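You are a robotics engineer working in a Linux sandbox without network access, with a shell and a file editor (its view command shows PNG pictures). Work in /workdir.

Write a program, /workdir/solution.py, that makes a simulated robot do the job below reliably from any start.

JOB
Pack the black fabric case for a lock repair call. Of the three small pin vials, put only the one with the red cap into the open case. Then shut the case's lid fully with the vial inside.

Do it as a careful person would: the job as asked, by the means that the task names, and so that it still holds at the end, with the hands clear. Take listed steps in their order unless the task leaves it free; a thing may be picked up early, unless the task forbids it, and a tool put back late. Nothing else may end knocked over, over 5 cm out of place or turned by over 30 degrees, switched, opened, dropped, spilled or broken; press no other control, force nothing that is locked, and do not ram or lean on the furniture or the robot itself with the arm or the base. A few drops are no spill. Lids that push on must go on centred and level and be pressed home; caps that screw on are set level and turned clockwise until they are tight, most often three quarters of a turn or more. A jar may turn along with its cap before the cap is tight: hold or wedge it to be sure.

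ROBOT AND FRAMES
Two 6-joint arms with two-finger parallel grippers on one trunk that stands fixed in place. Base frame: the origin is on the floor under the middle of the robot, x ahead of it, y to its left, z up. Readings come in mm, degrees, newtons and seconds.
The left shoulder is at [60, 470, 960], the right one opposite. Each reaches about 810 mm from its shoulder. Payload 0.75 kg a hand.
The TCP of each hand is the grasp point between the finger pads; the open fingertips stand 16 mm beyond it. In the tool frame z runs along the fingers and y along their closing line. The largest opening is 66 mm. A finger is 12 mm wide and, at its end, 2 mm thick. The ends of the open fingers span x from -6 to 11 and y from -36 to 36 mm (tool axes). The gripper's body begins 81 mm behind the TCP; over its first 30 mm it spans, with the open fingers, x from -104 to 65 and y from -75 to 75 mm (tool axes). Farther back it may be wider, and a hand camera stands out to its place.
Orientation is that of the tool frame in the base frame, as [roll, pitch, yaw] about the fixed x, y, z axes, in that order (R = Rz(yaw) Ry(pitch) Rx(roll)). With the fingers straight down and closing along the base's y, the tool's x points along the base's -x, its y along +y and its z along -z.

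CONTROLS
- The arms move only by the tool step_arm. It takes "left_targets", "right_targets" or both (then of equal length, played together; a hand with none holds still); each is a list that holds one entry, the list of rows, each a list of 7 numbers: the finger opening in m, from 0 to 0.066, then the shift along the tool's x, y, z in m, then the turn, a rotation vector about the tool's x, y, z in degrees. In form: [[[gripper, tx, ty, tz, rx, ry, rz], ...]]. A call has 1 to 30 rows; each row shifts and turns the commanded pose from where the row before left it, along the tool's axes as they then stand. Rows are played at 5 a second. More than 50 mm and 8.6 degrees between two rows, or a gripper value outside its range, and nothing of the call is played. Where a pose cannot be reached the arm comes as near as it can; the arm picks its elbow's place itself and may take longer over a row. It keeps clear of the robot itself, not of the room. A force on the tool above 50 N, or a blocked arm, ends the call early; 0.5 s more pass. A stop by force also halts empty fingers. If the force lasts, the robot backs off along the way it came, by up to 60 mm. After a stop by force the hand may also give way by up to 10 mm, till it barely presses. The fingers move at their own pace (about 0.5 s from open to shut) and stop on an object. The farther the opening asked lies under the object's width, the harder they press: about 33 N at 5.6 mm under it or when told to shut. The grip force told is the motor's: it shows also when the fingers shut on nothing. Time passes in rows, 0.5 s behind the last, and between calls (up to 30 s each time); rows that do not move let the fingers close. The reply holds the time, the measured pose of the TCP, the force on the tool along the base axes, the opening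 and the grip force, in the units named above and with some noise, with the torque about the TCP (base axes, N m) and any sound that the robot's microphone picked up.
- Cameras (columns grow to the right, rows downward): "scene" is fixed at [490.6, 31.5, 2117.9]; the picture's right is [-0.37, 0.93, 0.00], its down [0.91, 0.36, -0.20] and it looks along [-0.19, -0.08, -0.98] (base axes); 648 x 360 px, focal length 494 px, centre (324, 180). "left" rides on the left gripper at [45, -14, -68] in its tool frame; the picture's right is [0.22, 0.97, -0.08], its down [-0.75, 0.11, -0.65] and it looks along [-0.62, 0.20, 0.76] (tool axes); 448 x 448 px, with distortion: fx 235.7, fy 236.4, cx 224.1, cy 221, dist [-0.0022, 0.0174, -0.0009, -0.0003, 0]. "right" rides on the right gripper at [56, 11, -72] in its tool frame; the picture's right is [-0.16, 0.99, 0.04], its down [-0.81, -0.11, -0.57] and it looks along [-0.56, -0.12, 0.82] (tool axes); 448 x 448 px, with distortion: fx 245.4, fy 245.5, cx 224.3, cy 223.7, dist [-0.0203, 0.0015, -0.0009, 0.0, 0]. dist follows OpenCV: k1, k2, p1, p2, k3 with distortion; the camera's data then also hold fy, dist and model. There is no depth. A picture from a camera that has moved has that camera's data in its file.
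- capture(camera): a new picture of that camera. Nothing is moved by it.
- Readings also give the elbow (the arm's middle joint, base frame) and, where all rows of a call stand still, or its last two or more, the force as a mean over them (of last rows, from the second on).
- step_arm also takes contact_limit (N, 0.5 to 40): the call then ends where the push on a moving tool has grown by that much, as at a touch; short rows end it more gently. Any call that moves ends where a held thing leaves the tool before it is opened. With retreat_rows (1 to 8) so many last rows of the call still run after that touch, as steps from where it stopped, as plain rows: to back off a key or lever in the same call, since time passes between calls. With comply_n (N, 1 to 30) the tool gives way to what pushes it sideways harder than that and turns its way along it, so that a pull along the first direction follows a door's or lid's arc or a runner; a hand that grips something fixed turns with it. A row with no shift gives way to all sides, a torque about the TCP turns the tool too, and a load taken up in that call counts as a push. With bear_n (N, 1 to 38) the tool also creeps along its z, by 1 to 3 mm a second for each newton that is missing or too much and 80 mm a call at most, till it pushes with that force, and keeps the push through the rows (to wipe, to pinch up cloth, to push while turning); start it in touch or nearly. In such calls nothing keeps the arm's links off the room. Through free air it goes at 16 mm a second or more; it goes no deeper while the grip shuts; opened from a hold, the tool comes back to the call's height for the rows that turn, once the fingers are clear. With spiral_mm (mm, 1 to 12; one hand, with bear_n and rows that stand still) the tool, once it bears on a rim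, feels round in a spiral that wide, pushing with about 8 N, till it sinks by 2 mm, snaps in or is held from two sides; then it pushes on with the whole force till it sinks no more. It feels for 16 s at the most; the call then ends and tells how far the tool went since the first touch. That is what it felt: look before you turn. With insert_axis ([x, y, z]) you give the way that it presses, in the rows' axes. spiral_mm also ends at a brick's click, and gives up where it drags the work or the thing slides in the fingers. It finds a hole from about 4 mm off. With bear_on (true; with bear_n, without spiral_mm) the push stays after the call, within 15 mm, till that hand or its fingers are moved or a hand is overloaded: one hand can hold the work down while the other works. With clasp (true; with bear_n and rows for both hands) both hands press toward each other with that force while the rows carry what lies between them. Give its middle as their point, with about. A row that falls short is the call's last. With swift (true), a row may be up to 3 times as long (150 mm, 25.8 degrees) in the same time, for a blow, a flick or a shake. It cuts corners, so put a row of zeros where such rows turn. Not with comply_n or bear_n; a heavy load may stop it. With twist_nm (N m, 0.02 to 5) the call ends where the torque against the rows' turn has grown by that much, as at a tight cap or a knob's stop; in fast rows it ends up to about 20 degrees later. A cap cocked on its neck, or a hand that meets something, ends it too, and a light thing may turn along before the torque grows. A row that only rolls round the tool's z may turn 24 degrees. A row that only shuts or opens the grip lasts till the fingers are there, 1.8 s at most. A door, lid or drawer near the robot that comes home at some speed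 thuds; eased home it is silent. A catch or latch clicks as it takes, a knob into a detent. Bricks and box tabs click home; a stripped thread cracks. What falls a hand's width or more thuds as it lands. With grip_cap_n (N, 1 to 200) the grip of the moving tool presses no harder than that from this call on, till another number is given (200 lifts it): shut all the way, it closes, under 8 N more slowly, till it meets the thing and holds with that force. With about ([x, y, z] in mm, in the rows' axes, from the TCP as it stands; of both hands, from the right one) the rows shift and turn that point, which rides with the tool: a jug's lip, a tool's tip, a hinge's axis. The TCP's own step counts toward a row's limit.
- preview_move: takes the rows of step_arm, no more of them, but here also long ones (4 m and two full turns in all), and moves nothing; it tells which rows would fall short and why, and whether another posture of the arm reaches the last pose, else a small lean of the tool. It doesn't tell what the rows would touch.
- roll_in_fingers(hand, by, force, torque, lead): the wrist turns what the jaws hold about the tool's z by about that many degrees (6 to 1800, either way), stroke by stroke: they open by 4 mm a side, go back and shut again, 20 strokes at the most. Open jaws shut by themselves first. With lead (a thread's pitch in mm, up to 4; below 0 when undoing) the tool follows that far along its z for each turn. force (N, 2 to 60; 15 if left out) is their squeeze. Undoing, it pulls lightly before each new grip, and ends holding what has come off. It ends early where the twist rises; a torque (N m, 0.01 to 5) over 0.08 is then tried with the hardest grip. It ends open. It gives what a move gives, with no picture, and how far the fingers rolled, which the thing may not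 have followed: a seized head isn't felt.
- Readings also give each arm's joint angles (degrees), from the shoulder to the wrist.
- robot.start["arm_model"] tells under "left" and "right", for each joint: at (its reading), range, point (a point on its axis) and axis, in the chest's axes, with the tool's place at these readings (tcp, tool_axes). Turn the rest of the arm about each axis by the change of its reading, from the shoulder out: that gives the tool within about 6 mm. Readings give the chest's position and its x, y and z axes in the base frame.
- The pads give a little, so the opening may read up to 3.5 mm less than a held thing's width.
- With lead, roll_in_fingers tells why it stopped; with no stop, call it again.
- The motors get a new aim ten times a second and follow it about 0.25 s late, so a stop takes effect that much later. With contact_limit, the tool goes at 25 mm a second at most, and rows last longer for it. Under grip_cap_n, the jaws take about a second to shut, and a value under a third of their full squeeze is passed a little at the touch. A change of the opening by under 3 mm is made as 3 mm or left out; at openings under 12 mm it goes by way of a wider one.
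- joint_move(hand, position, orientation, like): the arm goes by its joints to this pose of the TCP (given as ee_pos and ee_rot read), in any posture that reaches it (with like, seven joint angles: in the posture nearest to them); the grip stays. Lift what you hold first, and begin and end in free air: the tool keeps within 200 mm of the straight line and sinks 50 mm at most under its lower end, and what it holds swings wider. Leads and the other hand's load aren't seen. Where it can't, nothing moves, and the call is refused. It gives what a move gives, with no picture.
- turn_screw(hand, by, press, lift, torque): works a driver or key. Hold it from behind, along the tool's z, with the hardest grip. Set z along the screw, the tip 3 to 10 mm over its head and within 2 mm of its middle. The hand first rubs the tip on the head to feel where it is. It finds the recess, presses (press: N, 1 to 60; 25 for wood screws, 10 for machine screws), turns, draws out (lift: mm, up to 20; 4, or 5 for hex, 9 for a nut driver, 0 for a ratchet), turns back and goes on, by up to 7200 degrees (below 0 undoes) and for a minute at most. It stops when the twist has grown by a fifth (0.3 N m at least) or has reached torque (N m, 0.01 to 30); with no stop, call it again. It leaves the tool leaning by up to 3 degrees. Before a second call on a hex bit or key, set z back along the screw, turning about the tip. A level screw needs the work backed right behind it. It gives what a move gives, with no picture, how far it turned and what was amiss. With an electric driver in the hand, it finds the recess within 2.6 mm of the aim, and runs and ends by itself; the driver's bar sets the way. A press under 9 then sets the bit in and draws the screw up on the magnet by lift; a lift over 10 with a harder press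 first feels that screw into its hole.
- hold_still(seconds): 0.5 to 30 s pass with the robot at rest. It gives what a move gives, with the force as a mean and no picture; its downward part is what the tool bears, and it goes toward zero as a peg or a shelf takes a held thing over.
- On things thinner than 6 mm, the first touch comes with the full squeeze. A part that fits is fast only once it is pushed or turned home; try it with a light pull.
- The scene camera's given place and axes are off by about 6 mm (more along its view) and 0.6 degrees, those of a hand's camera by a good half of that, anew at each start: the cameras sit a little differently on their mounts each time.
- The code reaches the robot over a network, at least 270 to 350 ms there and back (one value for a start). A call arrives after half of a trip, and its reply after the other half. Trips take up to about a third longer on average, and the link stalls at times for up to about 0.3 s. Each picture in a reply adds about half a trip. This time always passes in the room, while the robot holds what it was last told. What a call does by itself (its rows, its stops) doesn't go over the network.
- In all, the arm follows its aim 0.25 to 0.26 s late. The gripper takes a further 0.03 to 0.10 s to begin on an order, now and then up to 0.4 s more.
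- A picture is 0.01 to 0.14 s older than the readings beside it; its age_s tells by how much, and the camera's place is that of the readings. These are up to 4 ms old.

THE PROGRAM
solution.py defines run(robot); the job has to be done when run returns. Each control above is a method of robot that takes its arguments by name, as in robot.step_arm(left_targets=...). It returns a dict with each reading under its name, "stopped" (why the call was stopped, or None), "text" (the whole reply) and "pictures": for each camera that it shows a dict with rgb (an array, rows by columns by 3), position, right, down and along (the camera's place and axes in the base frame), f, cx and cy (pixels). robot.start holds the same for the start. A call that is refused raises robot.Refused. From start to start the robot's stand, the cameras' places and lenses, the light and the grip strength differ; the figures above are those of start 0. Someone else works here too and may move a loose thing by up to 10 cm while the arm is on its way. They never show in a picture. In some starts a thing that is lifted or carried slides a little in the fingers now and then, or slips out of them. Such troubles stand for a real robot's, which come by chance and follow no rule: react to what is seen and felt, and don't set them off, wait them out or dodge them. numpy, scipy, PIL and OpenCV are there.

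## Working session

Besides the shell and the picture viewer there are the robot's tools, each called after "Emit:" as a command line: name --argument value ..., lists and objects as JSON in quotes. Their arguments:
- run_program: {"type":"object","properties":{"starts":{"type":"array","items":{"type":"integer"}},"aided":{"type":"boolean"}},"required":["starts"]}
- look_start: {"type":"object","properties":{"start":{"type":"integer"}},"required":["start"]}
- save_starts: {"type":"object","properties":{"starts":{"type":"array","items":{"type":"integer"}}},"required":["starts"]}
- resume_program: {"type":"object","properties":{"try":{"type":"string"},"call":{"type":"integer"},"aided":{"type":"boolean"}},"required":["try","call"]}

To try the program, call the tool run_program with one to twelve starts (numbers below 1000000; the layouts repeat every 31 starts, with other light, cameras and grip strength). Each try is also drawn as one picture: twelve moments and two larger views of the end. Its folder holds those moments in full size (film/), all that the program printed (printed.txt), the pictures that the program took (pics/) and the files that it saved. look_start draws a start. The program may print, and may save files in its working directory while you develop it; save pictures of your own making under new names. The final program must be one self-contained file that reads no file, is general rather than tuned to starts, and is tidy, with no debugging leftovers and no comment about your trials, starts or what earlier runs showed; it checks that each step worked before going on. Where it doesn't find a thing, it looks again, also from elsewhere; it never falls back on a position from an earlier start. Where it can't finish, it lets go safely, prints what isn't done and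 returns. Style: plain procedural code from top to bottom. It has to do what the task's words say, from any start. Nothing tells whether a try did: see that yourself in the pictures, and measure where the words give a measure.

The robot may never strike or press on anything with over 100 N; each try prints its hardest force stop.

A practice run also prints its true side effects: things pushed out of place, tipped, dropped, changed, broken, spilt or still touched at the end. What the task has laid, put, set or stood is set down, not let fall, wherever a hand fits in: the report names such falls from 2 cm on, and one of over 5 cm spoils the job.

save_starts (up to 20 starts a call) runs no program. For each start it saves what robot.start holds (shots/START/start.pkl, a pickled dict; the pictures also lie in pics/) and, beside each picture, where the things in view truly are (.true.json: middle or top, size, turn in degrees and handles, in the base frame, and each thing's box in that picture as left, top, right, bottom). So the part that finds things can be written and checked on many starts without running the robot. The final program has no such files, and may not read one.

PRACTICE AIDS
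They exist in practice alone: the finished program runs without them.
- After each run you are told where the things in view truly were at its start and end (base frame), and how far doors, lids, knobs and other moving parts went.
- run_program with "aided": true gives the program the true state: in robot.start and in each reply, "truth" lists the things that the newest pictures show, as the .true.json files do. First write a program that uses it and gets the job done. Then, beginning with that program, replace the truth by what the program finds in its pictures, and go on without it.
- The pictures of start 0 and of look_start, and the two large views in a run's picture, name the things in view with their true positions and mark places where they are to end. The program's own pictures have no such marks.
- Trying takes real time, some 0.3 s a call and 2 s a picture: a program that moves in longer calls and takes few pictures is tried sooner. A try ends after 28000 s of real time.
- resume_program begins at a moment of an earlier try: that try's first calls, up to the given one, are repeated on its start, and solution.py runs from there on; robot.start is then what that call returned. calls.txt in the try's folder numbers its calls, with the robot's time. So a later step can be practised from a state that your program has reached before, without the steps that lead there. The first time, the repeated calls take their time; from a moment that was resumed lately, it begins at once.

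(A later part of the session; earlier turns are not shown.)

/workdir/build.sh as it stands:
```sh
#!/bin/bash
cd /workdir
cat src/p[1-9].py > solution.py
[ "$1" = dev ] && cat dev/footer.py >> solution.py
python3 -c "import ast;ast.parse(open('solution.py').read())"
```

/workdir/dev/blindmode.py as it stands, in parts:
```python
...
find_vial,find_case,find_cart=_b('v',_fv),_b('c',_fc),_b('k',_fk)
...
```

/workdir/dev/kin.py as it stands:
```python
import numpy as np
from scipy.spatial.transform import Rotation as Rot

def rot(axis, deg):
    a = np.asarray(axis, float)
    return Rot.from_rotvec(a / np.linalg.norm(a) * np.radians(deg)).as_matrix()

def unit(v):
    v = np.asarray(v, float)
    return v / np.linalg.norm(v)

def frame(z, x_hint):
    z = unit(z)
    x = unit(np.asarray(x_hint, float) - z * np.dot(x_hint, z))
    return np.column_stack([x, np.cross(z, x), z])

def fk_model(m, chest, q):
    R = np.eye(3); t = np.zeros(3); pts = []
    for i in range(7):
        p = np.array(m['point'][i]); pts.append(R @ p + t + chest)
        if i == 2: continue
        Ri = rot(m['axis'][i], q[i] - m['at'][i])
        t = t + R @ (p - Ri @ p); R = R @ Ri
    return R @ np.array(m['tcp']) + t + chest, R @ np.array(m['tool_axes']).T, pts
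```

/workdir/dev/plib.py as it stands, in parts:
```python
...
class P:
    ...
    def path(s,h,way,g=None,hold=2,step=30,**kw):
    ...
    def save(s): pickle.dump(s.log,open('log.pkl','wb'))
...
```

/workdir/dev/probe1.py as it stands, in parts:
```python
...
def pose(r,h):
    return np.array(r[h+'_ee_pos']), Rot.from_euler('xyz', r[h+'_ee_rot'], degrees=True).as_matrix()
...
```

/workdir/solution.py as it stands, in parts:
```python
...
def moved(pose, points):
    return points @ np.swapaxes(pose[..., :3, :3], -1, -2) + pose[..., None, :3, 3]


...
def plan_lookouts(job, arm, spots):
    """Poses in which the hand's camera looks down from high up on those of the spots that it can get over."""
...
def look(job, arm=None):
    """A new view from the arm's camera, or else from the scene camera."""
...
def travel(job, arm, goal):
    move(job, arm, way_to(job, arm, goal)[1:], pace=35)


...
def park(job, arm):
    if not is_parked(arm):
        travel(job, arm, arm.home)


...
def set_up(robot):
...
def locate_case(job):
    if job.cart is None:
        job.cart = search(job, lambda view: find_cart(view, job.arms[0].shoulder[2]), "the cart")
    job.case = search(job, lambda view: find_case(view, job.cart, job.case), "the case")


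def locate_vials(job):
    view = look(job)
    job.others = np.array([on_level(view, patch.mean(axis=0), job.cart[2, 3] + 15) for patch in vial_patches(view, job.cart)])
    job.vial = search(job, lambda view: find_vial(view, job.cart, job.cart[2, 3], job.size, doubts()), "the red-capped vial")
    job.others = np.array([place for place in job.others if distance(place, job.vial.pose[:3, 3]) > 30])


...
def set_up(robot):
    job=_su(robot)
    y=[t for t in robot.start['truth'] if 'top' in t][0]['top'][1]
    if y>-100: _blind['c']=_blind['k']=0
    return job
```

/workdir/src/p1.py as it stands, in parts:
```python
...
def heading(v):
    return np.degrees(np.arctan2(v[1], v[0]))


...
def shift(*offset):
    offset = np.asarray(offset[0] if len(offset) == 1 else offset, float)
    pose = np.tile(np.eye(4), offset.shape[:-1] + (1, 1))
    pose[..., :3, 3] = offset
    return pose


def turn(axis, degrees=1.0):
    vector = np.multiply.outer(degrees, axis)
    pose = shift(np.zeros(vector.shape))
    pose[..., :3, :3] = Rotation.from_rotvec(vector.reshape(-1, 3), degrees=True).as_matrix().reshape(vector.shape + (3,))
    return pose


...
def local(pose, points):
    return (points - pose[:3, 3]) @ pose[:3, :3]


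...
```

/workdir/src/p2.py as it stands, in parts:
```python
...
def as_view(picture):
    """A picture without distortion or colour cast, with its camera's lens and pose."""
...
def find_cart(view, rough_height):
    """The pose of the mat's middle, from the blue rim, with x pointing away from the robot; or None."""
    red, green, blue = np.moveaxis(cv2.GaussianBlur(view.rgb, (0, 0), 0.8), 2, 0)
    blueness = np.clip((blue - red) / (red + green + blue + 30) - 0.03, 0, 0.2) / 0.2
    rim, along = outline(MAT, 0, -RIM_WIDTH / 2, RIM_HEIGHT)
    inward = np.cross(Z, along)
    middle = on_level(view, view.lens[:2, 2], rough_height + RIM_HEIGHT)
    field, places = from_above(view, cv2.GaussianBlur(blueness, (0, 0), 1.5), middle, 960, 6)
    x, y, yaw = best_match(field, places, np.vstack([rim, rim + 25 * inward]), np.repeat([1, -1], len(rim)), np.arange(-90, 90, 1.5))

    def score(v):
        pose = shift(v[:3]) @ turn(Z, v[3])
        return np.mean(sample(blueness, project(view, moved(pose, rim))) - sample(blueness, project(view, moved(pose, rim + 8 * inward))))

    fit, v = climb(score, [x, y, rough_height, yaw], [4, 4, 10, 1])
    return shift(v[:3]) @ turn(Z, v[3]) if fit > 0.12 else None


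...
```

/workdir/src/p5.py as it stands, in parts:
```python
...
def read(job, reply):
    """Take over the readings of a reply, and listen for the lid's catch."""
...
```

```bash
cd /workdir && cat src/p5.py
```

```text
# ---------------------------------------------------------------- moving

def read(job, reply):
    """Take over the readings of a reply, and listen for the lid's catch."""
    for arm in job.arms:
        if arm.side + "_ee_pos" in reply:
            arm.pose = shift(reply[arm.side + "_ee_pos"])
            arm.pose[:3, :3] = Rotation.from_euler("xyz", reply[arm.side + "_ee_rot"], degrees=True).as_matrix()
            arm.width = reply[arm.side + "_grip_width"]
    job.clicked |= any("click" in line for line in reply["text"].splitlines() if line.startswith("heard"))
    return reply


def look(job, arm=None):
    """A new view from the arm's camera, or else from the scene camera."""
    camera = "scene" if arm is None else arm.side
    view = as_view(read(job, job.robot.capture(camera=camera))["pictures"][camera])
    if arm is not None:
        view.pose = shift(arm.pose[:3, :3] @ arm.camera_offset) @ view.pose
    return view


def lag_of(arm):
    """How far the tool is from its aim; a degree counts as 4 mm."""
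    offset, twist = step_between(arm.aim, arm.pose)
    return max(np.linalg.norm(offset), 4 * np.linalg.norm(twist))


def play(job, arm, aims, **options):
    """One call that leads the arm through the aims; checks that it ran to its end and that no vial was lost."""
    steps = map(step_between, [arm.aim] + aims, aims)
    rows = [[arm.opening / 1000, *(offset / 1000).tolist(), *twist.tolist()] for offset, twist in steps]
    lag = lag_of(arm)
    reply = read(job, job.robot.step_arm(**{arm.side + "_targets": [rows]}, **options))
    trouble = reply["stopped"] or ("out of reach" in reply["text"] and "cannot reach its aim")
    arm.aim = arm.pose if trouble else aims[-1]
    if not options and lag_of(arm) > max(50, lag + 5):
        trouble = "is held back"
    if job.holder is not None and job.holder.width < 10:
        job.holder = None
        raise Setback("the vial slipped out of the fingers")
    if trouble:
        raise Setback(f"the {arm.side} arm {trouble}")


def move(job, arm, poses, pace=25):
    """Lead the arm's aim through the poses, at most pace mm a row."""
    aims = [arm.aim]
    for pose in poses:
        start, (offset, twist) = aims[-1], step_between(aims[-1], pose)
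        count = int(max(np.linalg.norm(offset) / pace, np.linalg.norm(twist) / 7)) + 1
        aims += [start @ shift(offset * k / count) @ turn(twist * k / count) for k in range(1, count + 1)]
    aims += [aims[-1]] * 2
    for first in range(1, len(aims), 30):
        play(job, arm, aims[first:first + 30])


def travel(job, arm, goal):
    move(job, arm, way_to(job, arm, goal)[1:], pace=35)


def settle(job, arm, goal, within=2.5):
    """Bring the measured pose to goal, which is near: the soft joints come to rest off their aim."""
    for _ in range(6):
        error = goal[:3, 3] - arm.pose[:3, 3]
        twist = step_between(arm.pose, goal)[1]
        twist *= np.linalg.norm(twist) > 3
        if np.linalg.norm(error) < within and not twist.any():
            return
        move(job, arm, [shift(error) @ arm.aim @ turn(twist)], pace=10)


def set_fingers(job, arm, opening):
    arm.opening = opening
    move(job, arm, [arm.aim])


def bear_down(job, arm, force, lowest):
    """Creep straight down until the tool rests on something with that force, which has to be above lowest."""
    for _ in range(15):
        height = arm.pose[2, 3]
        play(job, arm, [arm.aim] * 10, bear_n=force, insert_axis=(-arm.pose[2, :3]).tolist())
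        arm.aim = shift((arm.pose[2, 3] - arm.aim[2, 3]) * Z) @ arm.aim
        if height - arm.pose[2, 3] < 1.5:
            return
        if arm.pose[2, 3] < lowest:
            break
    raise Setback(f"the {arm.side} hand came to no rest on its way down")


def is_parked(arm):
    return np.linalg.norm((arm.pose - arm.home)[:3, 3]) < 40


def park(job, arm):
    if not is_parked(arm):
        travel(job, arm, arm.home)


def draw_back(job, arm):
    """Open an empty hand and take it out of the way; a hand that holds the vial stays over the cart."""
    if is_parked(arm):
        return
    if lag_of(arm) > 30:
        move(job, arm, [shift(12 * Z) @ arm.pose], pace=12)
    if arm is not job.holder:
        set_fingers(job, arm, OPEN)
    steps = np.outer([20, 40, 60], Z)
    courses = np.array([arm.aim @ shift(-steps), shift(steps) @ arm.aim])
    ease, gap = rate(job, arm, courses, arm.opening)
    if clearance(job, arm, joints_for(arm, arm.pose), arm.opening) < 45 and ease.max() > 0:
        move(job, arm, courses[(gap + [5, 0]).argmax()], pace=12)
    if arm is not job.holder:
        park(job, arm)
```

```bash
cd /workdir && cat src/p6.py
```

```text
# ---------------------------------------------------------------- the job

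def set_up(robot):
    chest = pointing(robot.start["chest position"], *np.array(robot.start["chest axes"], float)[[2, 0]])
    job = SimpleNamespace(robot=robot, arms=[], holder=None, rested=True, clicked=False, cart=None, case=None, vial=None,
                          others=[], tried=[], size=SimpleNamespace(width=VIAL_WIDTH, length=VIAL_LENGTH))
    for side in SIDES:
        model = robot.start["arm_model"][side]
        shoulder, elbow, wrist, tool = moved(chest, np.array([model["point"][k] for k in (1, 3, 5)] + [model["tcp"]]))
        upper, fore, hand = np.linalg.norm([elbow - shoulder, wrist - elbow, tool - wrist], axis=1)
        job.arms.append(SimpleNamespace(side=side, shoulder=shoulder, upper=upper, fore=fore, hand=hand, opening=OPEN))
    read(job, robot.start)
    for arm in job.arms:
        arm.home = arm.aim = arm.pose
        arm.camera = np.linalg.inv(arm.pose) @ as_view(robot.start["pictures"][arm.side]).pose
        arm.camera_offset = np.zeros(3)
    return job


def calibrate(job):
    """Find how the hands' cameras sit, from pictures of the open fingers held up against the bright room."""
    for arm in job.arms:
        move(job, arm, [arm_frames(arm, joints_for(arm, arm.home) + [0, 0, 20, 0, -35, 0])[2]])
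        view = look(job, arm)
        view.pose = arm.camera
        arm.camera_offset = camera_offset(view)
        move(job, arm, [arm.home])


def search(job, find, name):
    """What find makes of the scene camera's view, or else of the views of the hands, held high."""
    for _ in range(2):
        view = look(job)
        found = find(view)
        if found is not None:
            return found
    middle = shift(on_level(view, view.lens[:2, 2], job.arms[0].shoulder[2])) if job.cart is None else job.cart
    for arm in job.arms:
        for lookout in plan_lookouts(job, arm, moved(middle, np.outer([220, 0, -220], Y) * np.sign(arm.shoulder[1]))):
            travel(job, arm, lookout)
            found = find(look(job, arm))
            if found is not None:
                break
        park(job, arm)
        if found is not None:
            return found
    raise Setback(f"no camera shows {name}")


def locate_case(job):
    if job.cart is None:
        job.cart = search(job, lambda view: find_cart(view, job.arms[0].shoulder[2]), "the cart")
    job.case = search(job, lambda view: find_case(view, job.cart, job.case), "the case")


def locate_vials(job):
    view = look(job)
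    job.others = np.array([on_level(view, patch.mean(axis=0), job.cart[2, 3] + 15) for patch in vial_patches(view, job.cart)])
    job.vial = search(job, lambda view: find_vial(view, job.cart, job.cart[2, 3], job.size, doubts()), "the red-capped vial")
    job.others = np.array([place for place in job.others if distance(place, job.vial.pose[:3, 3]) > 30])


def vial_is_in_case(job):
    return outside(local(job.case.pose, job.vial.pose[:3, 3]), CASE, CORNER) < -WALL


def check_case_unmoved(job):
    case = find_case(look(job), job.cart, job.case)
    if case is not None and distance(case.pose[:3, 3], job.case.pose[:3, 3]) > 15:
        job.case.pose = case.pose
        raise Setback("the case is no longer where it was")


def sight_vial(job, arm, level, doubt, near=None):
    vial = find_vial(look(job, arm), job.cart, level, job.size, doubt, is_standing(job.vial))
    if vial is None:
        raise Setback("the hand's camera doesn't show the vial")
    if near is not None and not lies_like(vial, near, 20):
        raise Setback("the vial is no longer where it was")
    return vial


def lies_like(vial, other, within):
    return distance(vial.pose[:3, 3], other.pose[:3, 3]) < within and vial.pose[:3, 2] @ other.pose[:3, 2] > 0.9


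def close_on_vial(job, arm, vial, grip):
    """Grip the vial; gives the ratio of its size as felt to its size as seen."""
    expected = vial.length if is_by_ends(grip) else BODY_WIDTH * vial.width
    set_fingers(job, arm, 0)
    if abs(arm.width - expected) > 7:
        raise Setback(f"the {arm.side} hand missed the vial")
    job.holder, job.grip, job.rested = arm, grip, False
    return np.clip(arm.width / expected, 0.95, 1.1)


def reach_for_vial(job, level):
    """Bring a hand over the vial; gives the plan and the vial as that hand sees it."""
    for _ in range(3):
        plan = plan_pick(job)
        park(job, other_arm(job, plan.arm))
        set_fingers(job, plan.arm, OPEN)
        travel(job, plan.arm, plan.start)
        vial = sight_vial(job, plan.arm, level, doubts())
        if lies_like(vial, job.vial, 40):
            return plan, vial
        job.vial = vial
    raise Setback("the vial is no longer where it was")


def feel_level(job, arm, vial):
    """Lower the open fingers beside the vial; gives the height of what they come to rest on."""
    bottom = vial.pose[2, 3] - (vial.length if is_standing(vial) else vial.width) / 2
    bear_down(job, arm, 3, bottom + FINGERTIP - 25)
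    level = moved(arm.pose, np.array([[x, 0, FINGERTIP] for x in TIP_EDGES]))[:, 2].min() - 1
    if level > bottom + 18:
        raise Setback("a finger came down on something above the mat")
    return level


def pick(job):
    level = job.cart[2, 3] + FLOOR * vial_is_in_case(job)
    plan, vial = reach_for_vial(job, level)
    arm, to_grasp = plan.arm, shift(-job.vial.pose[:3, 3]) @ plan.pose
    settle(job, arm, shift(vial.pose[:3, 3]) @ to_grasp @ shift(-38 * Z), within=4)
    vial = sight_vial(job, arm, level, doubts(), near=vial)
    for tries_left in (2, 1, 0):
        settle(job, arm, shift(vial.pose[:3, 3] + (10 + 5 * tries_left) * Z) @ to_grasp, within=3 + tries_left)
        level = feel_level(job, arm, vial)
        vial = sight_vial(job, arm, level, doubts(level=1.5), near=vial)
        if not tries_left or is_standing(vial) or distance(vial.pose[:3, 3] + to_grasp[:3, 3], arm.pose[:3, 3]) < 4.5:
            break
        move(job, arm, [shift(20 * Z) @ arm.aim])
    if is_standing(vial):
        for _ in range(2):
            settle(job, arm, shift(vial.pose[:3, 3] + 1.5 * Z) @ to_grasp, within=3)
            vial = sight_vial(job, arm, level, doubts(level=1.5), near=vial)
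    scale = close_on_vial(job, arm, vial, plan.grip)
    vial.width *= scale
    vial.length *= 1 if is_standing(vial) else scale
    job.vial = job.size = vial
    move(job, arm, [shift(15 * Z) @ arm.aim, shift((plan.start - plan.pose)[:3, 3]) @ arm.aim], pace=12)


def sight_held_vial(job, taker, guess):
    vial = find_held_vial(look(job, taker), guess)
    if vial is None:
        raise Setback("the other hand's camera doesn't show the vial")
    return vial


def meet_halfway(job, giver, taker, vial, grip):
    """The arms disagree on where the vial is: the giver makes up its share, as far as both have reach to spare."""
    error = (sight_held_vial(job, taker, vial).pose - vial.pose)[:3, 3]
    shares = np.linspace(0, 1, 5)
    ease = np.minimum(slack(joints_for(giver, shift(np.outer(-shares, error)) @ giver.aim)),
                      slack(joints_for(taker, shift(np.outer(1 - shares, error)) @ vial.pose @ grip)))
    share = shares[(np.minimum(ease, 15) - abs(shares - 0.5)).argmax()]
    vial.pose = shift((1 - share) * error) @ vial.pose
    move(job, giver, [shift(-share * error) @ giver.aim], pace=12)
    move(job, taker, [shift((1 - share) * error) @ taker.aim], pace=12)


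def hand_over(job):
    """Pass the vial to the other hand, where the raised lid keeps the first out of the tray."""
    giver = job.holder
    taker = other_arm(job, giver)
    plan = plan_hand_over(job, giver, taker)
    travel(job, giver, plan.offer)
    vial = SimpleNamespace(pose=giver.pose @ np.linalg.inv(job.grip), width=job.vial.width, length=job.vial.length)
    set_fingers(job, taker, OPEN)
    travel(job, taker, vial.pose @ plan.grip @ shift(-85 * Z))
    meet_halfway(job, giver, taker, vial, plan.grip)
    for back in (50, 20, 0, 0):
        seen = sight_held_vial(job, taker, vial)
        vial.pose = shift((seen.pose - vial.pose)[:3, 3]) @ vial.pose
        settle(job, taker, vial.pose @ plan.grip @ shift(-back * Z), within=3)
    close_on_vial(job, taker, vial, plan.grip)
    set_fingers(job, giver, OPEN)
    move(job, giver, [giver.aim @ shift(-70 * Z)], pace=12)
    park(job, giver)


def set_down(job, plan):
    arm = job.holder
    job.tried.append(plan.pose)
    travel(job, arm, shift(75 * Z) @ plan.pose)
    check_case_unmoved(job)
    settle(job, arm, shift(50 * Z) @ plan.pose, within=8)
    bear_down(job, arm, 3, plan.pose[2, 3] - 50)
    move(job, arm, [shift(5 * Z) @ arm.aim])
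    job.holder, job.rested = None, True
    set_fingers(job, arm, min(arm.width + 16, OPEN))
    move(job, arm, [shift(75 * Z) @ arm.aim], pace=12)
    park(job, arm)


def check_packed(job):
    locate_case(job)
    locate_vials(job)
    if not vial_is_in_case(job):
        raise Setback("the vial is not in the case")


def pack_vial(job):
    """Rest the vial in the tray; one that has fallen is picked up and set down anew."""
    if job.holder is None:
        locate_case(job)
        locate_vials(job)
        if vial_is_in_case(job) and job.rested:
            return
        pick(job)
    plan = plan_set_down(job, job.holder, tray_spots(job))
    if plan is None or plan.gap < 25:
        hand_over(job)
        plan = plan_set_down(job, job.holder, tray_spots(job))
    if plan is None:
        raise Setback("the hand cannot get into the case")
    set_down(job, plan)
    check_packed(job)


def sight_lid(job, arm, guess):
    lid = find_lid(look(job, arm), guess)
    if lid is None:
        raise Setback("the hand's camera doesn't show the lid")
    return lid


def undo_drag(job, place, angle):
    """The shift of the hand on the lid that brings the case back toward its place, if it has been dragged."""
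    case = follow_case(look(job), job.cart, job.case, angle + np.array([-3, 0, 3]), 18)
    drag = distance(case.pose[:3, 3], place)
    if case.fit < 0.25:
        return np.eye(4)
    job.case.pose = case.pose
    return shift((place - case.pose[:3, 3]) * np.clip(drag - 6, 0, 20) / max(drag, 1))


def swing_lid(job):
    """Grip the lid by one end, so that the light case cannot slide away, and ease it down."""
    plan = plan_lid_grip(job)
    arm, lid = plan.arm, lid_pose(job.case.pose, job.case.lid)
    expected = lid @ plan.grip
    set_fingers(job, arm, OPEN)
    travel(job, arm, plan.start)
    check_case_unmoved(job)
    for back in (55, 45):
        lid = sight_lid(job, arm, lid)
        settle(job, arm, lid @ plan.grip @ shift(-back * Z), within=3)
    settle(job, arm, lid @ plan.grip, within=4)
    set_fingers(job, arm, 0)
    if abs(arm.width - LID) > 8:
        raise Setback("the fingers missed the lid")
    offset, twist = shift((arm.aim - expected)[:3, 3]), turn(step_between(expected, arm.aim)[1])
    gripped, guided = (offset @ poses @ twist for poses in lid_course(job.case, plan.grip))
    place, angles = job.case.pose[:3, 3], held_angles(job.case)
    job.clicked, job.case.lid = False, LID_LEFT
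    for k in (2, 4, 6, 8):
        move(job, arm, gripped[k - 1:k + 1], pace=6)
        correction = undo_drag(job, place, angles[k])
        gripped, guided = correction @ gripped, correction @ guided
    move(job, arm, gripped[-1:], pace=6)
    set_fingers(job, arm, OPEN)
    move(job, arm, guided, pace=5)
    park(job, arm)


def press_lid(job):
    plan = plan_press(job)
    arm = plan.arm
    set_fingers(job, arm, 0)
    travel(job, arm, shift(70 * Z) @ plan.pose)
    check_case_unmoved(job)
    settle(job, arm, shift(50 * Z) @ plan.pose, within=8)
    for force in (4, 15, 26, 38):
        bear_down(job, arm, force, job.cart[2, 3] + HINGE[2] + LID - 25)
        if job.clicked:
            break
    move(job, arm, [shift(70 * Z) @ arm.aim], pace=12)
    job.case.lid = 0
    park(job, arm)


def shut_lid(job):
    locate_case(job)
    if job.case.lid > 35:
        swing_lid(job)
        locate_case(job)
    if job.case.lid > 35:
        raise Setback("the lid still stands open")
    if not job.clicked:
        press_lid(job)
    if not job.clicked:
        raise Setback("the lid's catch has not clicked")


def put_back(job):
    """Rest a vial that cannot be packed on a free part of the mat."""
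    if job.holder is not None:
        spots = moved(job.cart, grid([-130, -60, 10], np.arange(-240, 241, 60), [0]))
        plan = plan_set_down(job, job.holder, spots[outside(local(job.case.pose, spots), CASE) > 40])
        if plan is None:
            raise Setback("there is no free place for the vial")
        set_down(job, plan)


def persist(job, step, tries):
    """Run the step until it works, drawing the hands back after each setback; tells whether it did."""
    for _ in range(tries):
        try:
            step(job)
            return True
        except (Setback, job.robot.Refused) as trouble:
            print(f"Setback: {trouble}.")
        for arm in sorted(job.arms, key=lambda arm: arm is job.holder):
            try:
                draw_back(job, arm)
            except (Setback, job.robot.Refused) as trouble:
                print(f"Setback while drawing back: {trouble}.")
    return False


def run(robot):
    job = set_up(robot)
    persist(job, calibrate, 2)
    if not persist(job, pack_vial, 8):
        if not persist(job, put_back, 3) or not persist(job, check_packed, 1):
            print("Not done: the red-capped vial is not in the case, and the lid is still open.")
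            return
        if not job.rested:
            print("Not done: the vial fell into the case and could not be set down anew.")
    if persist(job, shut_lid, 5):
        print("The red-capped vial is in the case, and the lid has clicked shut.")
    else:
        print("Not done: the red-capped vial is in the case, but the lid has not clicked shut.")
```

```bash
cd /workdir && cat dev/blindmode.py; cat dev/footer.py; head -60 runs/023_start16/dbg.txt | cut -c1-200; cat runs/023_start16/printed.txt | head -20
```

```text
# ---- scene camera blinded for the first search of each kind
_fv,_fc,_fk=find_vial,find_case,find_cart
_blind=dict(v=2,c=2,k=2)
def _b(key,f):
    def g(view,*a,**k):
        if view.rgb.shape[0]!=view.rgb.shape[1] and _blind[key]:
            _blind[key]-=1; return None
        r=f(view,*a,**k)
        if view.rgb.shape[0]==view.rgb.shape[1] and key!='v': _p('hand',key,None if r is None else _I(r[:3,3]) if key=='k' else (_I(r.pose[:3,3]),round(heading(r.pose[:3,0])),round(r.lid),round(r.fit,2)))
        return r
    return g
find_vial,find_case,find_cart=_b('v',_fv),_b('c',_fc),_b('k',_fk)
_su=set_up
def set_up(robot):
    job=_su(robot)
    y=[t for t in robot.start['truth'] if 'top' in t][0]['top'][1]
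    if y>-100: _blind['c']=_blind['k']=0
    return job


# ---- development logging
import pickle as _pk, traceback as _tb
_L=[]; _D={'depth':0,'truth':None,'n':0,'t':0}
def _p(*a): _L.append('%3d %5.1f '%(_D['n'],_D['t'])+'  '*_D['depth']+' '.join(str(x) for x in a))
def _I(x,k=0): return np.round(x,k).tolist() if k else np.round(x).astype(int).tolist()
def _wrap(name,after=None,before=True):
    if name not in globals(): return
    f=globals()[name]
    def g(*a,**k):
        if before: _p('>',name,*[x.side for x in a if hasattr(x,'side')])
        _D['depth']+=1
        try: r=f(*a,**k)
        except Setback as e:
            if not hasattr(e,'seen'): e.seen=1; _p('SETBACK',e)
            raise
        finally: _D['depth']-=1
        if after:
            try: _p(' ',name,after(r,*a,**k))
            except Exception as e: _p('logfail',name,repr(e))
        return r
    globals()[name]=g
def _tv(v):
    t=[x for x in _D['truth'] or [] if x['name']=='pin vial']
    if not t: return ''
    x=min(t,key=lambda x:np.linalg.norm(x['centre']-v.pose[:3,3]))
    return f"true {x['centre']} {x['size'][1:]} tilt {x['tilt']}"
def _sv(v,job,arm,*a,**k):
    return f"{_I(v.pose[:3,3])} in tool {_I(local(arm.pose,v.pose[:3,3]),1)} axis {_I(v.pose[:3,2]@arm.pose[:3,:3],2)} size {v.width:.1f} {v.length:.1f} misfit {v.misfit:.1f} {list(getattr(v,'parts',''))} cam {_I(arm.camera_offset,1)} {_tv(v)}"
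def _piv(): return [(x['pivot'],x['now']) for x in _D['truth'] or [] if 'pivot' in x]
def _case(job):
    c=job.case
    return 'no case' if c is None else f"case {_I(c.pose[:3,3])} {np.degrees(np.arctan2(c.pose[1,0],c.pose[0,0])):.0f} lid {c.lid:.0f} fit {_I(find_case.last[1],2)} "+str([(x['pivot'],x['now']) for x in _D['truth'] or [] if 'pivot' in x])
_wrap('move',lambda r,job,arm,*a,**k:f"{arm.side[0]} {_I(arm.pose[:3,3],1)} lag {_I((arm.pose-arm.aim)[:3,3])} w {arm.width} F{_I(_D.get(arm.side,0))} {_D.pop('heard','')}",False)
_wrap('bear_down',lambda r,job,arm,f,low:f"{arm.side[0]} {f}N {_I(arm.pose[:3,3],1)} tilt {tilt_of(arm.pose):.0f} low {low:.0f} w {arm.width} F{_I(_D.get(arm.side,0))} {_D.pop('heard','')}",False)
_wrap('settle',lambda r,job,arm,goal,**k:f"err {_I((arm.pose-goal)[:3,3],1)}",False)
for _n in ('sight_vial','sight_held_vial'): _wrap(_n,_sv,False)
_wrap('locate_vials',lambda r,job:f"vial {_I(job.vial.pose[:3,3])} {_I(job.vial.pose[:3,2],2)} {_tv(job.vial)} others {_I(job.others)}",False)
for _n in ('locate_case','check_case_unmoved'): _wrap(_n,lambda r,job:_case(job),False)
for _n in ('plan_pick','plan_set_down','plan_hand_over','plan_lid_grip','plan_press'):
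    _wrap(_n,lambda r,*a,**k:None if r is None else {k:(v.side if hasattr(v,'side') else _I(v[:3,3]) if np.ndim(v)==2 else round(float(v),1)) for k,v in vars(r).items() if np.ndim(v) in (0,2)},False)
for _n in ('pick','hand_over','set_down','park','swing_lid','press_lid','draw_back','put_back','shut_lid','pack_vial'): _wrap(_n)
_wrap('sight_lid',lambda r,job,arm,*a,**k:f"fit {find_lid.last[0]:.2f} {_I(find_lid.last[1],1)} cam {_I(arm.camera_offset,1)} {_piv()}",False)
class _R:
    def __init__(s,r): s.r=r; s.start=r.start; s.Refused=r.Refused
    def __getattr__(s,n):
        def call(**k):
            x=getattr(s.r,n)(**k); _D['n']+=1; _D['t']=x.get('time_s',_D['t'])
            for h in SIDES: _D[h]=x.get(h+'_wrist_force',_D.get(h,0))
            if x.get('truth'): _D['truth']=x['truth']
            h=[l for l in x['text'].split('\n') if not l.startswith(('left_','right_','left joints','right joints','chest','time'))]
            if h and n!='capture': _D['heard']=_D.get('heard','')+' | '.join(h)[:200]
            return x
        return call
_run=run
def run(robot):
    try: _run(_R(robot))
    except Exception as e:
        _p(_tb.format_exc()); print('EXC',repr(e))
    open('dbg.txt','w').write('\n'.join(_L)+'\n')
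_wrap('undo_drag',lambda r,job,place,angle:f"at {angle:.0f} drift {_I((job.case.pose[:3,3]-place)[:2],1)} corr {_I(r[:2,3],1)} {_piv()}",False)
_wrap('calibrate',lambda r,job:[_I(a.camera_offset,1) for a in job.arms],False)
_wrap('close_on_vial',lambda r,job,arm,vial,grip:f"{arm.side} w {arm.width} scale {r:.2f} lean {np.degrees(np.arcsin(grip[2,2])):.0f}",False)
_ho=hand_over
def hand_over(job):
    _ho(job); look(job,job.holder)
  1   3.0     move l [414.3, 470.1, 1328.9] lag [0, 1, -4] w 66.0 F[-6, 2, -12] 
  3   6.6     move l [300.2, 469.8, 1159.8] lag [0, 0, 2] w 66.0 F[7, -2, 6] 
  4   9.7     move r [414.6, -469.7, 1328.4] lag [0, 0, -5] w 66.0 F[-6, -2, -12] 
  6  13.3     move r [303.1, -471.8, 1159.7] lag [3, -2, 2] w 66.0 F[4, -2, 6] 
  6  13.3   calibrate [[5.3, -0.2, -0.4], [-5.7, -4.9, 2.0]]
  6  13.3 > pack_vial
 10  23.4       move l [318.1, 223.1, 1303.9] lag [-2, 0, -2] w 66.0 F[-3, 5, -9] 
 11  23.4     hand k [566, 53, 957]
 11  23.4     > park left
 13  32.6         move l [303.1, 469.7, 1156.0] lag [3, 0, -1] w 66.0 F[12, -1, 9] 
 15  32.6     > park left
 17  43.4       move r [625.8, -220.3, 1173.4] lag [-1, -4, -4] w 66.0 F[-17, -9, -8] 
 18  43.4     hand c ([613, -26, 957], -96, 70, np.float64(0.62))
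 18  43.4     > park right
 20  54.8         move r [305.0, -469.5, 1156.4] lag [5, 0, -1] w 66.0 F[14, 1, 9] 
 20  54.8     locate_case case [613, -26, 957] -96 lid 70 fit [0.62] [([416.0, -12.0, 1004.0], 110.0)]
 23  54.8     > park left
 25  66.3       move r [575.1, -122.6, 1253.8] lag [0, -1, -5] w 66.0 F[-17, -14, -12] 
 29  82.3       move r [489.0, -158.8, 1198.4] lag [7, 5, -15] w 66.0 F[16, 10, 8] 
 32  91.5       move r [362.2, -75.5, 1214.4] lag [6, 7, -21] w 66.0 F[2, 2, -8] 
 33  91.5     > park right
 35 102.8         move r [306.4, -469.3, 1155.1] lag [6, 0, -3] w 66.0 F[11, 0, 5] 
 35 102.8     SETBACK no camera shows the red-capped vial
 35 102.8 > draw_back left
 35 102.8 > draw_back right
 35 102.8 > pack_vial
 36 102.8     locate_case case [585, -27, 957] -95 lid 62 fit [0.62, 0.33, 0.57] [([416.0, -12.0, 1004.0], 110.0)]
 38 102.8     locate_vials vial [378, 190, 961] [0.03, 1.0, -0.01] true [384.0, 183.0, 972.0] [22.0, 38.0] tilt 90 others [[701, 35, 972], [492, 164, 972], [494, 193, 972], [440, 258, 972], [253, 27, 
 38 102.8   > pick
 38 102.8       plan_pick {'arm': 'right', 'grip': [7, 0, -3], 'pose': [378, 187, 968], 'start': [375, 122, 1005], 'gap': 2.0, 'worth': -27.5, 'ease': 6.9}
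 38 102.8     > park left
 39 108.0       move r [306.4, -469.3, 1155.1] lag [6, 0, -3] w 66.0 F[10, 2, 5] 
 40 115.0       SETBACK the right arm stopped in row 29 (right hand): the arm was blocked; the commanded pose is now the measured one
 40 115.0 > draw_back left
 40 115.0 > draw_back right
 41 116.5     move r [379.4, 58.0, 1017.8] lag [-1, -1, -1] w 66.0 F[4, 6, -1] the right forearm leant on something, up to 21 N | stops so far: 1 | stopped in row 29 (right hand): the arm was blocked;
 41 116.5   > park right
 43 125.1       move r [305.4, -474.2, 1156.9] lag [5, -4, -1] w 66.0 F[11, 0, 6] stops so far: 1stops so far: 1
 43 125.1 > pack_vial
 44 125.1     locate_case case [585, -29, 957] -95 lid 62 fit [0.62, 0.46, 0.79] [([416.0, -13.0, 1004.0], 102.5)]
 46 125.1     locate_vials vial [378, 190, 961] [0.04, 1.0, -0.0] true [384.0, 183.0, 972.0] [22.0, 38.0] tilt 90 others [[691, -80, 972], [710, 140, 972], [492, 164, 972], [494, 193, 972], [440, 259,
 46 125.1   > pick
 46 125.1       plan_pick {'arm': 'right', 'grip': [7, 0, -3], 'pose': [378, 187, 968], 'start': [375, 122, 1006], 'gap': 2.0, 'worth': -35.4, 'ease': 6.9}
 46 125.1     > park left
 47 130.1       move r [305.4, -474.2, 1156.9] lag [5, -4, -1] w 66.0 F[12, 1, 7] stops so far: 1
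 49 139.0       move r [387.0, 107.0, 1032.8] lag [12, -15, 27] w 65.4 F[-12, -28, 9] the right forearm leant on something, up to 11 N | stops so far: 1the right forearm leant on something, up to 11 N
 50 139.0       SETBACK the hand's camera doesn't show the vial
 50 139.0 > draw_back left
 50 139.0 > draw_back right
 51 141.6     move r [384.3, 106.3, 1034.6] lag [-3, -1, -10] w 66.0 F[-7, -7, -7] the right forearm leant on something, up to 10 N | stops so far: 1
 52 143.0     move r [384.5, 106.3, 1034.7] lag [-2, -1, -10] w 66.0 F[-7, -7, -7] stops so far: 1
 52 143.0   > park right
 54 151.7       move r [306.6, -473.2, 1157.4] lag [6, -3, 0] w 66.0 F[14, 1, 6] stops so far: 1stops so far: 1
 54 151.7 > pack_vial
 55 151.7     locate_case case [585, -31, 957] -95 lid 62 fit [0.66, 0.26, 0.83] [([291.0, -488.0, 1066.0], 110.0)]
 57 151.7     locate_vials vial [378, 190, 961] [0.03, 1.0, -0.0] true [384.0, 183.0, 972.0] [22.0, 38.0] tilt 90 others [[701, 35, 972], [492, 164, 972], [494, 193, 972], [440, 258, 972], [253, 27, 9
 57 151.7   > pick
 57 151.7       plan_pick {'arm': 'right', 'grip': [7, 0, -3], 'pose': [378, 187, 968], 'start': [376, 122, 1006], 'gap': 2.0, 'worth': -43.6, 'ease': 6.7}
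 57 151.7     > park left
 58 156.7       move r [306.6, -473.3, 1157.4] lag [6, -4, 0] w 66.0 F[14, 2, 6] stops so far: 1
Setback: no camera shows the red-capped vial.
Setback: the right arm stopped in row 29 (right hand): the arm was blocked; the commanded pose is now the measured one.
Setback: the hand's camera doesn't show the vial.
Setback: neither hand can get at the vial.
Setback: neither hand can get at the vial.
Setback: neither hand can get at the vial.
Setback: neither hand can get at the vial.
Setback: neither hand can get at the vial.
Setback: the vial is not in the case.
Not done: the red-capped vial is not in the case, and the lid is still open.
```

```bash
cd /workdir && ls shots | tr '\n' ' '; ls dev; ls runs/023_start16/pics | head -30; grep -n "hand [kc]\|locate_case" runs/023_start18/dbg.txt | head -8 | cut -c1-200; cat dev/t_plan.py | head -50
```

```text
0 1 10 11 12 13 14 15 16 17 18 19 2 20 21 22 23 24 25 26 27 28 29 3 30 31 32 33 34 35 36 37 38 39 4 5 6 7 8 9 blindmode.py
calmode.py
dropmode.py
exp1.py
feas.py
fing.pkl
footer.py
held.sh
kin.py
lag.py
lg.py
lidmode.py
ov.py
p3_old.py
plib.py
probe1.py
probe2.py
probe3.py
probe4.py
rect.py
show.sh
src_v1
stat.py
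t_cal.py
t_cal2.py
t_col.py
t_fing.py
t_fing2.py
t_geo.py
t_held.py
t_held2.py
t_lid.py
t_lid2.py
t_lid3.py
t_lid4.py
t_look.py
t_low.py
t_plan.py
t_plan2.py
t_scan.py
t_scene.py
t_shape.py
t_shut.py
t_size.py
t_track.py
t_track2.py
t_track3.py
t_v3.py
t_vial.py
t_vial2.py
tips.py
util.py
000_left.json
000_left.png
000_right.json
000_right.png
000_scene.json
000_scene.png
002_left.json
002_left.png
006_right.json
006_right.png
009_scene.json
009_scene.png
010_scene.json
010_scene.png
014_left.json
014_left.png
018_scene.json
018_scene.png
019_scene.json
019_scene.png
023_right.json
023_right.png
027_scene.json
027_scene.png
028_scene.json
028_scene.png
029_scene.json
029_scene.png
033_right.json
033_right.png
8: 11  22.6     hand k [699, -653, 962]
13: 18  41.7     hand c ([521, -553, 962], 139, 107, np.float64(0.55))
16: 20  50.8     locate_case case [521, -553, 962] 139 lid 107 fit [0.55] [([475.0, -615.0, 1001.0], 110.0)]
47: 50 122.3     locate_case case [464, -625, 962] 136 lid 92 fit [0.78, 0.3] [([522.0, -556.0, 1001.0], 110.0)]
61: 60 144.5     locate_case case [642, -481, 962] 131 lid 99 fit [0.58, 0.2] [([556.0, -544.0, 991.0], 110.0)]
72: 76 190.1     locate_case case [645, -481, 962] 134 lid 95 fit [0.6, 0.61] [([561.0, -548.0, 991.0], 110.0)]
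83: 92 235.7     locate_case case [498, -609, 962] 137 lid 94 fit [0.74, 0.14] [([555.0, -540.0, 1001.0], 107.8)]
94:107 277.2     locate_case case [498, -608, 962] 137 lid 93 fit [0.71, 0.71] [([555.0, -539.0, 1001.0], 109.5)]
import sys,time,pickle; sys.path.insert(0,'/workdir/dev')
import util as U
exec(''.join(open(f'/workdir/src/p{i}.py').read() for i in (1,2,3,4,5,6)))
class R:
    def capture(s,camera): return s.start
def mk(s):
    r=R(); r.start=pickle.load(open(f'/workdir/shots/{s}/start.pkl','rb')); job=set_up(r); locate_case(job); locate_vials(job); return job
def I(x): return np.round(x).astype(int).tolist()
def go(job,arm,goal):
    t=time.time(); w=way_to(job,arm,goal); g=clearance(job,arm,joints_for(arm,w),arm.opening); arm.pose=goal
    return f'[{g[0]:.0f} {g.min():.0f} {g[-1]:.0f} L{np.linalg.norm(np.diff(w[:,:3,3],axis=0),axis=1).sum():.0f} {time.time()-t:.1f}s]'
if __name__=='__main__':
  for s in map(int,sys.argv[1:]) if sys.argv[1:] else range(31):
    job=mk(s); p=plan_pick(job); arm=p.arm; ends=abs(p.grip[2,1])>.9
    out=f'{s} {arm.side} ends={int(ends)} tilt {tilt_of(p.start):.0f} gap {p.gap:.0f} ease {p.ease:.0f} q{I(joints_for(arm,p.start))} '+go(job,arm,p.start)
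    job.holder=arm; job.grip=p.grip; arm.width=job.vial.length if ends else 21; arm.opening=arm.width
    t=time.time(); d=plan_set_down(job,arm,tray_spots(job)); out+=f' direct {None if d is None else round(d.gap)} {time.time()-t:.1f}s'
    if d is None or d.gap<25:
        tk=other_arm(job,arm); t=time.time(); h=plan_hand_over(job,arm,tk); take=h.offer@np.linalg.inv(job.grip)@h.grip
        out+=f'\n   over {I(local(job.case.pose,h.offer[:3,3]))} merit {h.merit:.0f} gap {h.gap:.0f} V{np.degrees(np.arccos(np.clip(h.offer[:3,2]@take[:3,2],-1,1))):.0f} {I(joints_for(arm,h.offer))} {I(joints_for(tk,take))} {time.time()-t:.1f}s '+go(job,arm,h.offer)+go(job,tk,take@shift(-75*Z))
        tk.pose=take; arm.pose=h.offer@shift(-70*Z); job.holder=tk; job.grip=h.grip; tk.width=tk.opening=20; out+=go(job,arm,arm.home); arm=tk
        d=plan_set_down(job,arm,tray_spots(job))
    out+=f'\n   down {I(local(job.case.pose,d.pose[:3,3]))} tilt {tilt_of(d.pose):.0f} gap {d.gap:.0f} {I(joints_for(arm,d.pose))} '+go(job,arm,shift(75*Z)@d.pose)
    print(out,flush=True)
```

```bash
cd /workdir && cat dev/util.py | head -60; cat > dev/t_fit.py <<'EOF'
import sys,time,pickle,json; sys.path.insert(0,'/workdir/dev')
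src=''.join(open(f'/workdir/src/p{i}.py').read() for i in (1,2,3,4,5,6))
src=src.replace("    return shift(v[:3]) @ turn(Z, v[3]) if fit >","    find_cart.last=fit\n    return shift(v[:3]) @ turn(Z, v[3]) if fit >")
exec(src)
from multiprocessing import Pool
def one(s):
    st=pickle.load(open(f'/workdir/shots/{s}/start.pkl','rb')); v=as_view(st['pictures']['scene'])
    cart=find_cart(v,960); c=find_case(v,cart)
    return f"{s} cart {np.round(cart[:3,3]).tolist()} {heading(cart[:3,0]):.0f} fit {find_cart.last:.2f} case {np.round(local(cart,c.pose[:3,3])[:2]).tolist()} {(heading(c.pose[:3,0])-heading(cart[:3,0]))%360:.0f} lid {c.lid:.0f} fit {c.fit:.2f}"
if __name__=='__main__':
    with Pool(4) as p:
        for r in p.imap(one,[int(a) for a in sys.argv[1:]] or range(40)): print(r,flush=True)
EOF
nproc; time python3 dev/t_fit.py
```

```text
import sys,json,pickle,cv2
sys.path.insert(0,'/workdir/dev')
from kin import *
def loadpic(base):
    c=json.load(open(base+'.json'))
    c={k:(np.array(v,float) if isinstance(v,list) else v) for k,v in c.items()}
    c['rgb']=cv2.imread(base+'.png')[:,:,::-1].copy()
    return c
def camR(c): 
    M=np.column_stack([c['right'],c['down'],c['along']]); u,_,vt=np.linalg.svd(M); return u@vt
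def proj(c,P):
    q=(np.atleast_2d(P)-c['position'])@camR(c)
    z=np.where(q[:,2]>1,q[:,2],np.nan)
    x,y=q[:,0]/z,q[:,1]/z
    if 'dist' in c:
        k1,k2,p1,p2,k3=c['dist']; r=x*x+y*y; s=1+k1*r+k2*r*r+k3*r**3
        x,y=x*s+2*p1*x*y+p2*(r+2*x*x), y*s+p1*(r+2*y*y)+2*p2*x*y
        x[r>3]=np.nan
    return np.column_stack([x*c['f']+c['cx'],y*c.get('fy',c['f'])+c['cy']])
def ray(c,uv):
    uv=np.atleast_2d(uv).astype(float)
    K=np.array([[c['f'],0,c['cx']],[0,c.get('fy',c['f']),c['cy']],[0,0,1]])
    n=cv2.undistortPoints(uv[:,None],K,np.array(c.get('dist',np.zeros(5)),float))[:,0]
    return np.column_stack([n,np.ones(len(n))])@camR(c).T
def onz(c,uv,z):
    d=ray(c,uv); return c['position']+d*((z-c['position'][2])/d[:,2])[:,None]
def rr(hx,hy,r,n=8):
    P=[]
    for k,(sx,sy) in enumerate(((1,1),(-1,1),(-1,-1),(1,-1))):
        for a in np.linspace(0,90,n)+90*k:
            P.append([sx*(hx-r)+r*np.cos(np.radians(a)),sy*(hy-r)+r*np.sin(np.radians(a))])
    P=np.array(P+P[:1]); Q=[]
    for a,b in zip(P[:-1],P[1:]): Q+=list(np.linspace(a,b,max(1,int(np.linalg.norm(b-a)/4)),endpoint=False))
    return np.array(Q)
def gam(im,g=0.6): return (255*(im/255.)**g).astype(np.uint8)
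def truth(s):
    t=json.load(open(f'/workdir/shots/{s}/pics/000_scene.true.json'))['things']
    top=[x for x in t if 'top' in x][0]; lid=[x for x in t if 'pivot' in x][0]
    v=[x for x in t if x['name']=='pin vial']
    ax=-np.array(lid['axis']); 
    return dict(C=np.array(top['top'])-[0,0,12],yaw=top['yaw'],lid=lid['now'],vials=v)
def dots(im,uv,col,k=1):
    for u,v in uv:
        if np.isfinite(u) and abs(u)<5000 and abs(v)<5000: cv2.circle(im,(int((u+.5)*k),int((v+.5)*k)),1,col,-1)
2
0 cart [502.0, -53.0, 965.0] -2 fit 0.58 case [-69.0, -99.0] 360 lid 111 fit 1.04
1 cart [490.0, 96.0, 964.0] -4 fit 0.51 case [-70.0, -100.0] 0 lid 111 fit 0.91
2 cart [641.0, 41.0, 947.0] -3 fit 0.63 case [-68.0, -97.0] 360 lid 102 fit 1.34
3 cart [549.0, 13.0, 956.0] 3 fit 0.63 case [-70.0, -101.0] 0 lid 110 fit 1.12
4 cart [519.0, -26.0, 973.0] -6 fit 0.48 case [-69.0, -97.0] 360 lid 104 fit 1.30
5 cart [569.0, 6.0, 976.0] 1 fit 0.56 case [-69.0, -101.0] 360 lid 106 fit 1.27
6 cart [571.0, -40.0, 961.0] -2 fit 0.46 case [-68.0, -97.0] 360 lid 110 fit 1.14
7 cart [472.0, 96.0, 970.0] 5 fit 0.78 case [-65.0, -98.0] 360 lid 106 fit 1.19
8 cart [550.0, 48.0, 963.0] 6 fit 0.77 case [-67.0, -97.0] 0 lid 109 fit 1.20
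9 cart [531.0, -9.0, 957.0] 4 fit 0.75 case [-68.0, -100.0] 360 lid 110 fit 1.08
10 cart [558.0, 79.0, 956.0] -3 fit 0.63 case [-69.0, -100.0] 360 lid 105 fit 0.99
11 cart [467.0, 18.0, 954.0] -0 fit 0.33 case [-69.0, -100.0] 0 lid 110 fit 0.99
12 cart [586.0, 71.0, 951.0] -0 fit 0.52 case [-68.0, -98.0] 0 lid 111 fit 1.26
13 cart [599.0, 39.0, 968.0] 1 fit 0.54 case [-69.0, -99.0] 0 lid 110 fit 1.04
14 cart [634.0, -13.0, 944.0] -5 fit 0.48 case [-70.0, -99.0] 0 lid 103 fit 1.30
15 cart [562.0, 47.0, 964.0] 6 fit 0.90 case [-67.0, -96.0] 360 lid 110 fit 0.97
16 cart [474.0, -10.0, 956.0] -5 fit 0.85 case [-65.0, -101.0] 0 lid 110 fit 1.06
17 cart [507.0, 17.0, 965.0] 5 fit 0.66 case [-69.0, -101.0] 360 lid 110 fit 0.99
18 cart [537.0, -658.0, 965.0] -42 fit 0.73 case [-69.0, -99.0] 360 lid 109 fit 0.95
19 cart [501.0, 117.0, 964.0] 4 fit 0.54 case [-69.0, -100.0] 0 lid 106 fit 1.05
20 cart [604.0, -32.0, 977.0] -39 fit 0.57 case [-69.0, -97.0] 0 lid 111 fit 1.09
21 cart [531.0, 35.0, 958.0] 3 fit 0.41 case [-70.0, -98.0] 0 lid 110 fit 1.09
22 cart [504.0, 38.0, 969.0] -4 fit 0.90 case [-67.0, -100.0] 360 lid 109 fit 1.17
23 cart [506.0, -29.0, 955.0] -6 fit 0.42 case [-70.0, -99.0] 0 lid 111 fit 1.07
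24 cart [514.0, 82.0, 941.0] 2 fit 0.65 case [-70.0, -100.0] 0 lid 110 fit 1.16
25 cart [566.0, -65.0, 977.0] -6 fit 0.70 case [-69.0, -101.0] 360 lid 110 fit 1.22
26 cart [488.0, 114.0, 958.0] 5 fit 0.47 case [-69.0, -100.0] 360 lid 110 fit 1.20
27 cart [497.0, -18.0, 966.0] -7 fit 0.79 case [-69.0, -98.0] 360 lid 105 fit 1.20
28 cart [506.0, 81.0, 970.0] 1 fit 0.86 case [-65.0, -102.0] 0 lid 110 fit 0.95
29 cart [572.0, -69.0, 942.0] -6 fit 0.85 case [-66.0, -101.0] 0 lid 111 fit 0.96
30 cart [484.0, 106.0, 962.0] 5 fit 0.53 case [-70.0, -100.0] 0 lid 110 fit 0.99
31 cart [503.0, -55.0, 977.0] -1 fit 0.83 case [-68.0, -98.0] 360 lid 110 fit 1.25
32 cart [482.0, 103.0, 964.0] -4 fit 0.41 case [-70.0, -100.0] 0 lid 110 fit 1.32
33 cart [650.0, 40.0, 948.0] -3 fit 0.85 case [-65.0, -97.0] 360 lid 102 fit 1.41
34 cart [540.0, 18.0, 957.0] 3 fit 0.46 case [-70.0, -101.0] 0 lid 109 fit 0.94
35 cart [504.0, -12.0, 978.0] -6 fit 0.87 case [-66.0, -101.0] 0 lid 104 fit 0.83
36 cart [557.0, -8.0, 964.0] 1 fit 0.87 case [-65.0, -98.0] 360 lid 106 fit 1.14
37 cart [583.0, -37.0, 951.0] -2 fit 0.87 case [-67.0, -97.0] 360 lid 110 fit 1.08
38 cart [474.0, 104.0, 967.0] 4 fit 0.80 case [-68.0, -98.0] 360 lid 105 fit 1.12
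39 cart [543.0, 64.0, 959.0] 7 fit 0.79 case [-66.0, -102.0] 0 lid 110 fit 1.06
real	0m13.407s
user	0m25.284s
sys	0m0.545s
```

```bash
cd /workdir && python3 - <<'EOF'
from PIL import Image
import glob
fs=['runs/023_start16/pics/014_left.png','runs/023_start16/pics/023_right.png']+[f for f in sorted(glob.glob('runs/023_start18/pics/0[12]*.png')) if 'scene' not in f][:2]
print(fs)
im=Image.new('RGB',(448*4,448))
for i,f in enumerate(fs): im.paste(Image.open(f),(448*i,0))
im.save('/tmp/a.png')
EOF
```

```text
['runs/023_start16/pics/014_left.png', 'runs/023_start16/pics/023_right.png', 'runs/023_start18/pics/014_left.png', 'runs/023_start18/pics/023_right.png']
```

View /tmp/a.png

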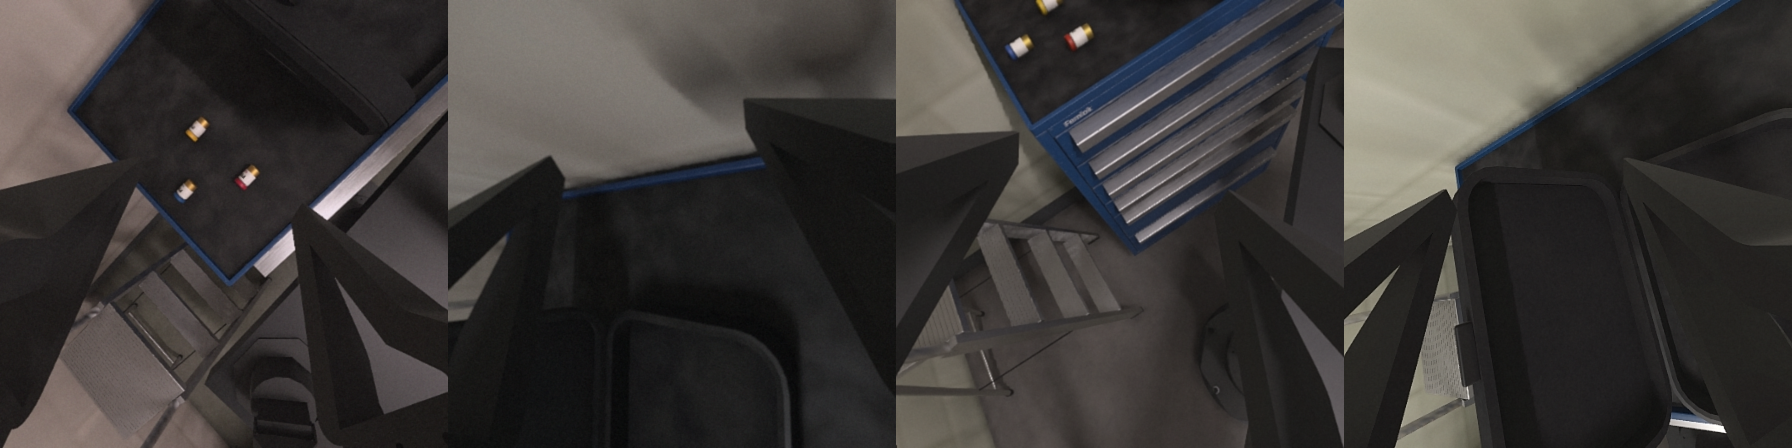

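```bash
cd /workdir && cat > dev/lookmode.py <<'EOF'


def run(robot):
    job=set_up(robot); locate_case(job); locate_vials(job)
    for arm in job.arms:
        for lookout in plan_lookouts(job, arm, moved(job.cart, np.outer([220, 0, -220], Y) * np.sign(arm.shoulder[1]))):
            travel(job, arm, lookout); look(job,arm)
        park(job,arm)
EOF
./build.sh && cat dev/lookmode.py >> solution.py
```

```text
(no output)
```

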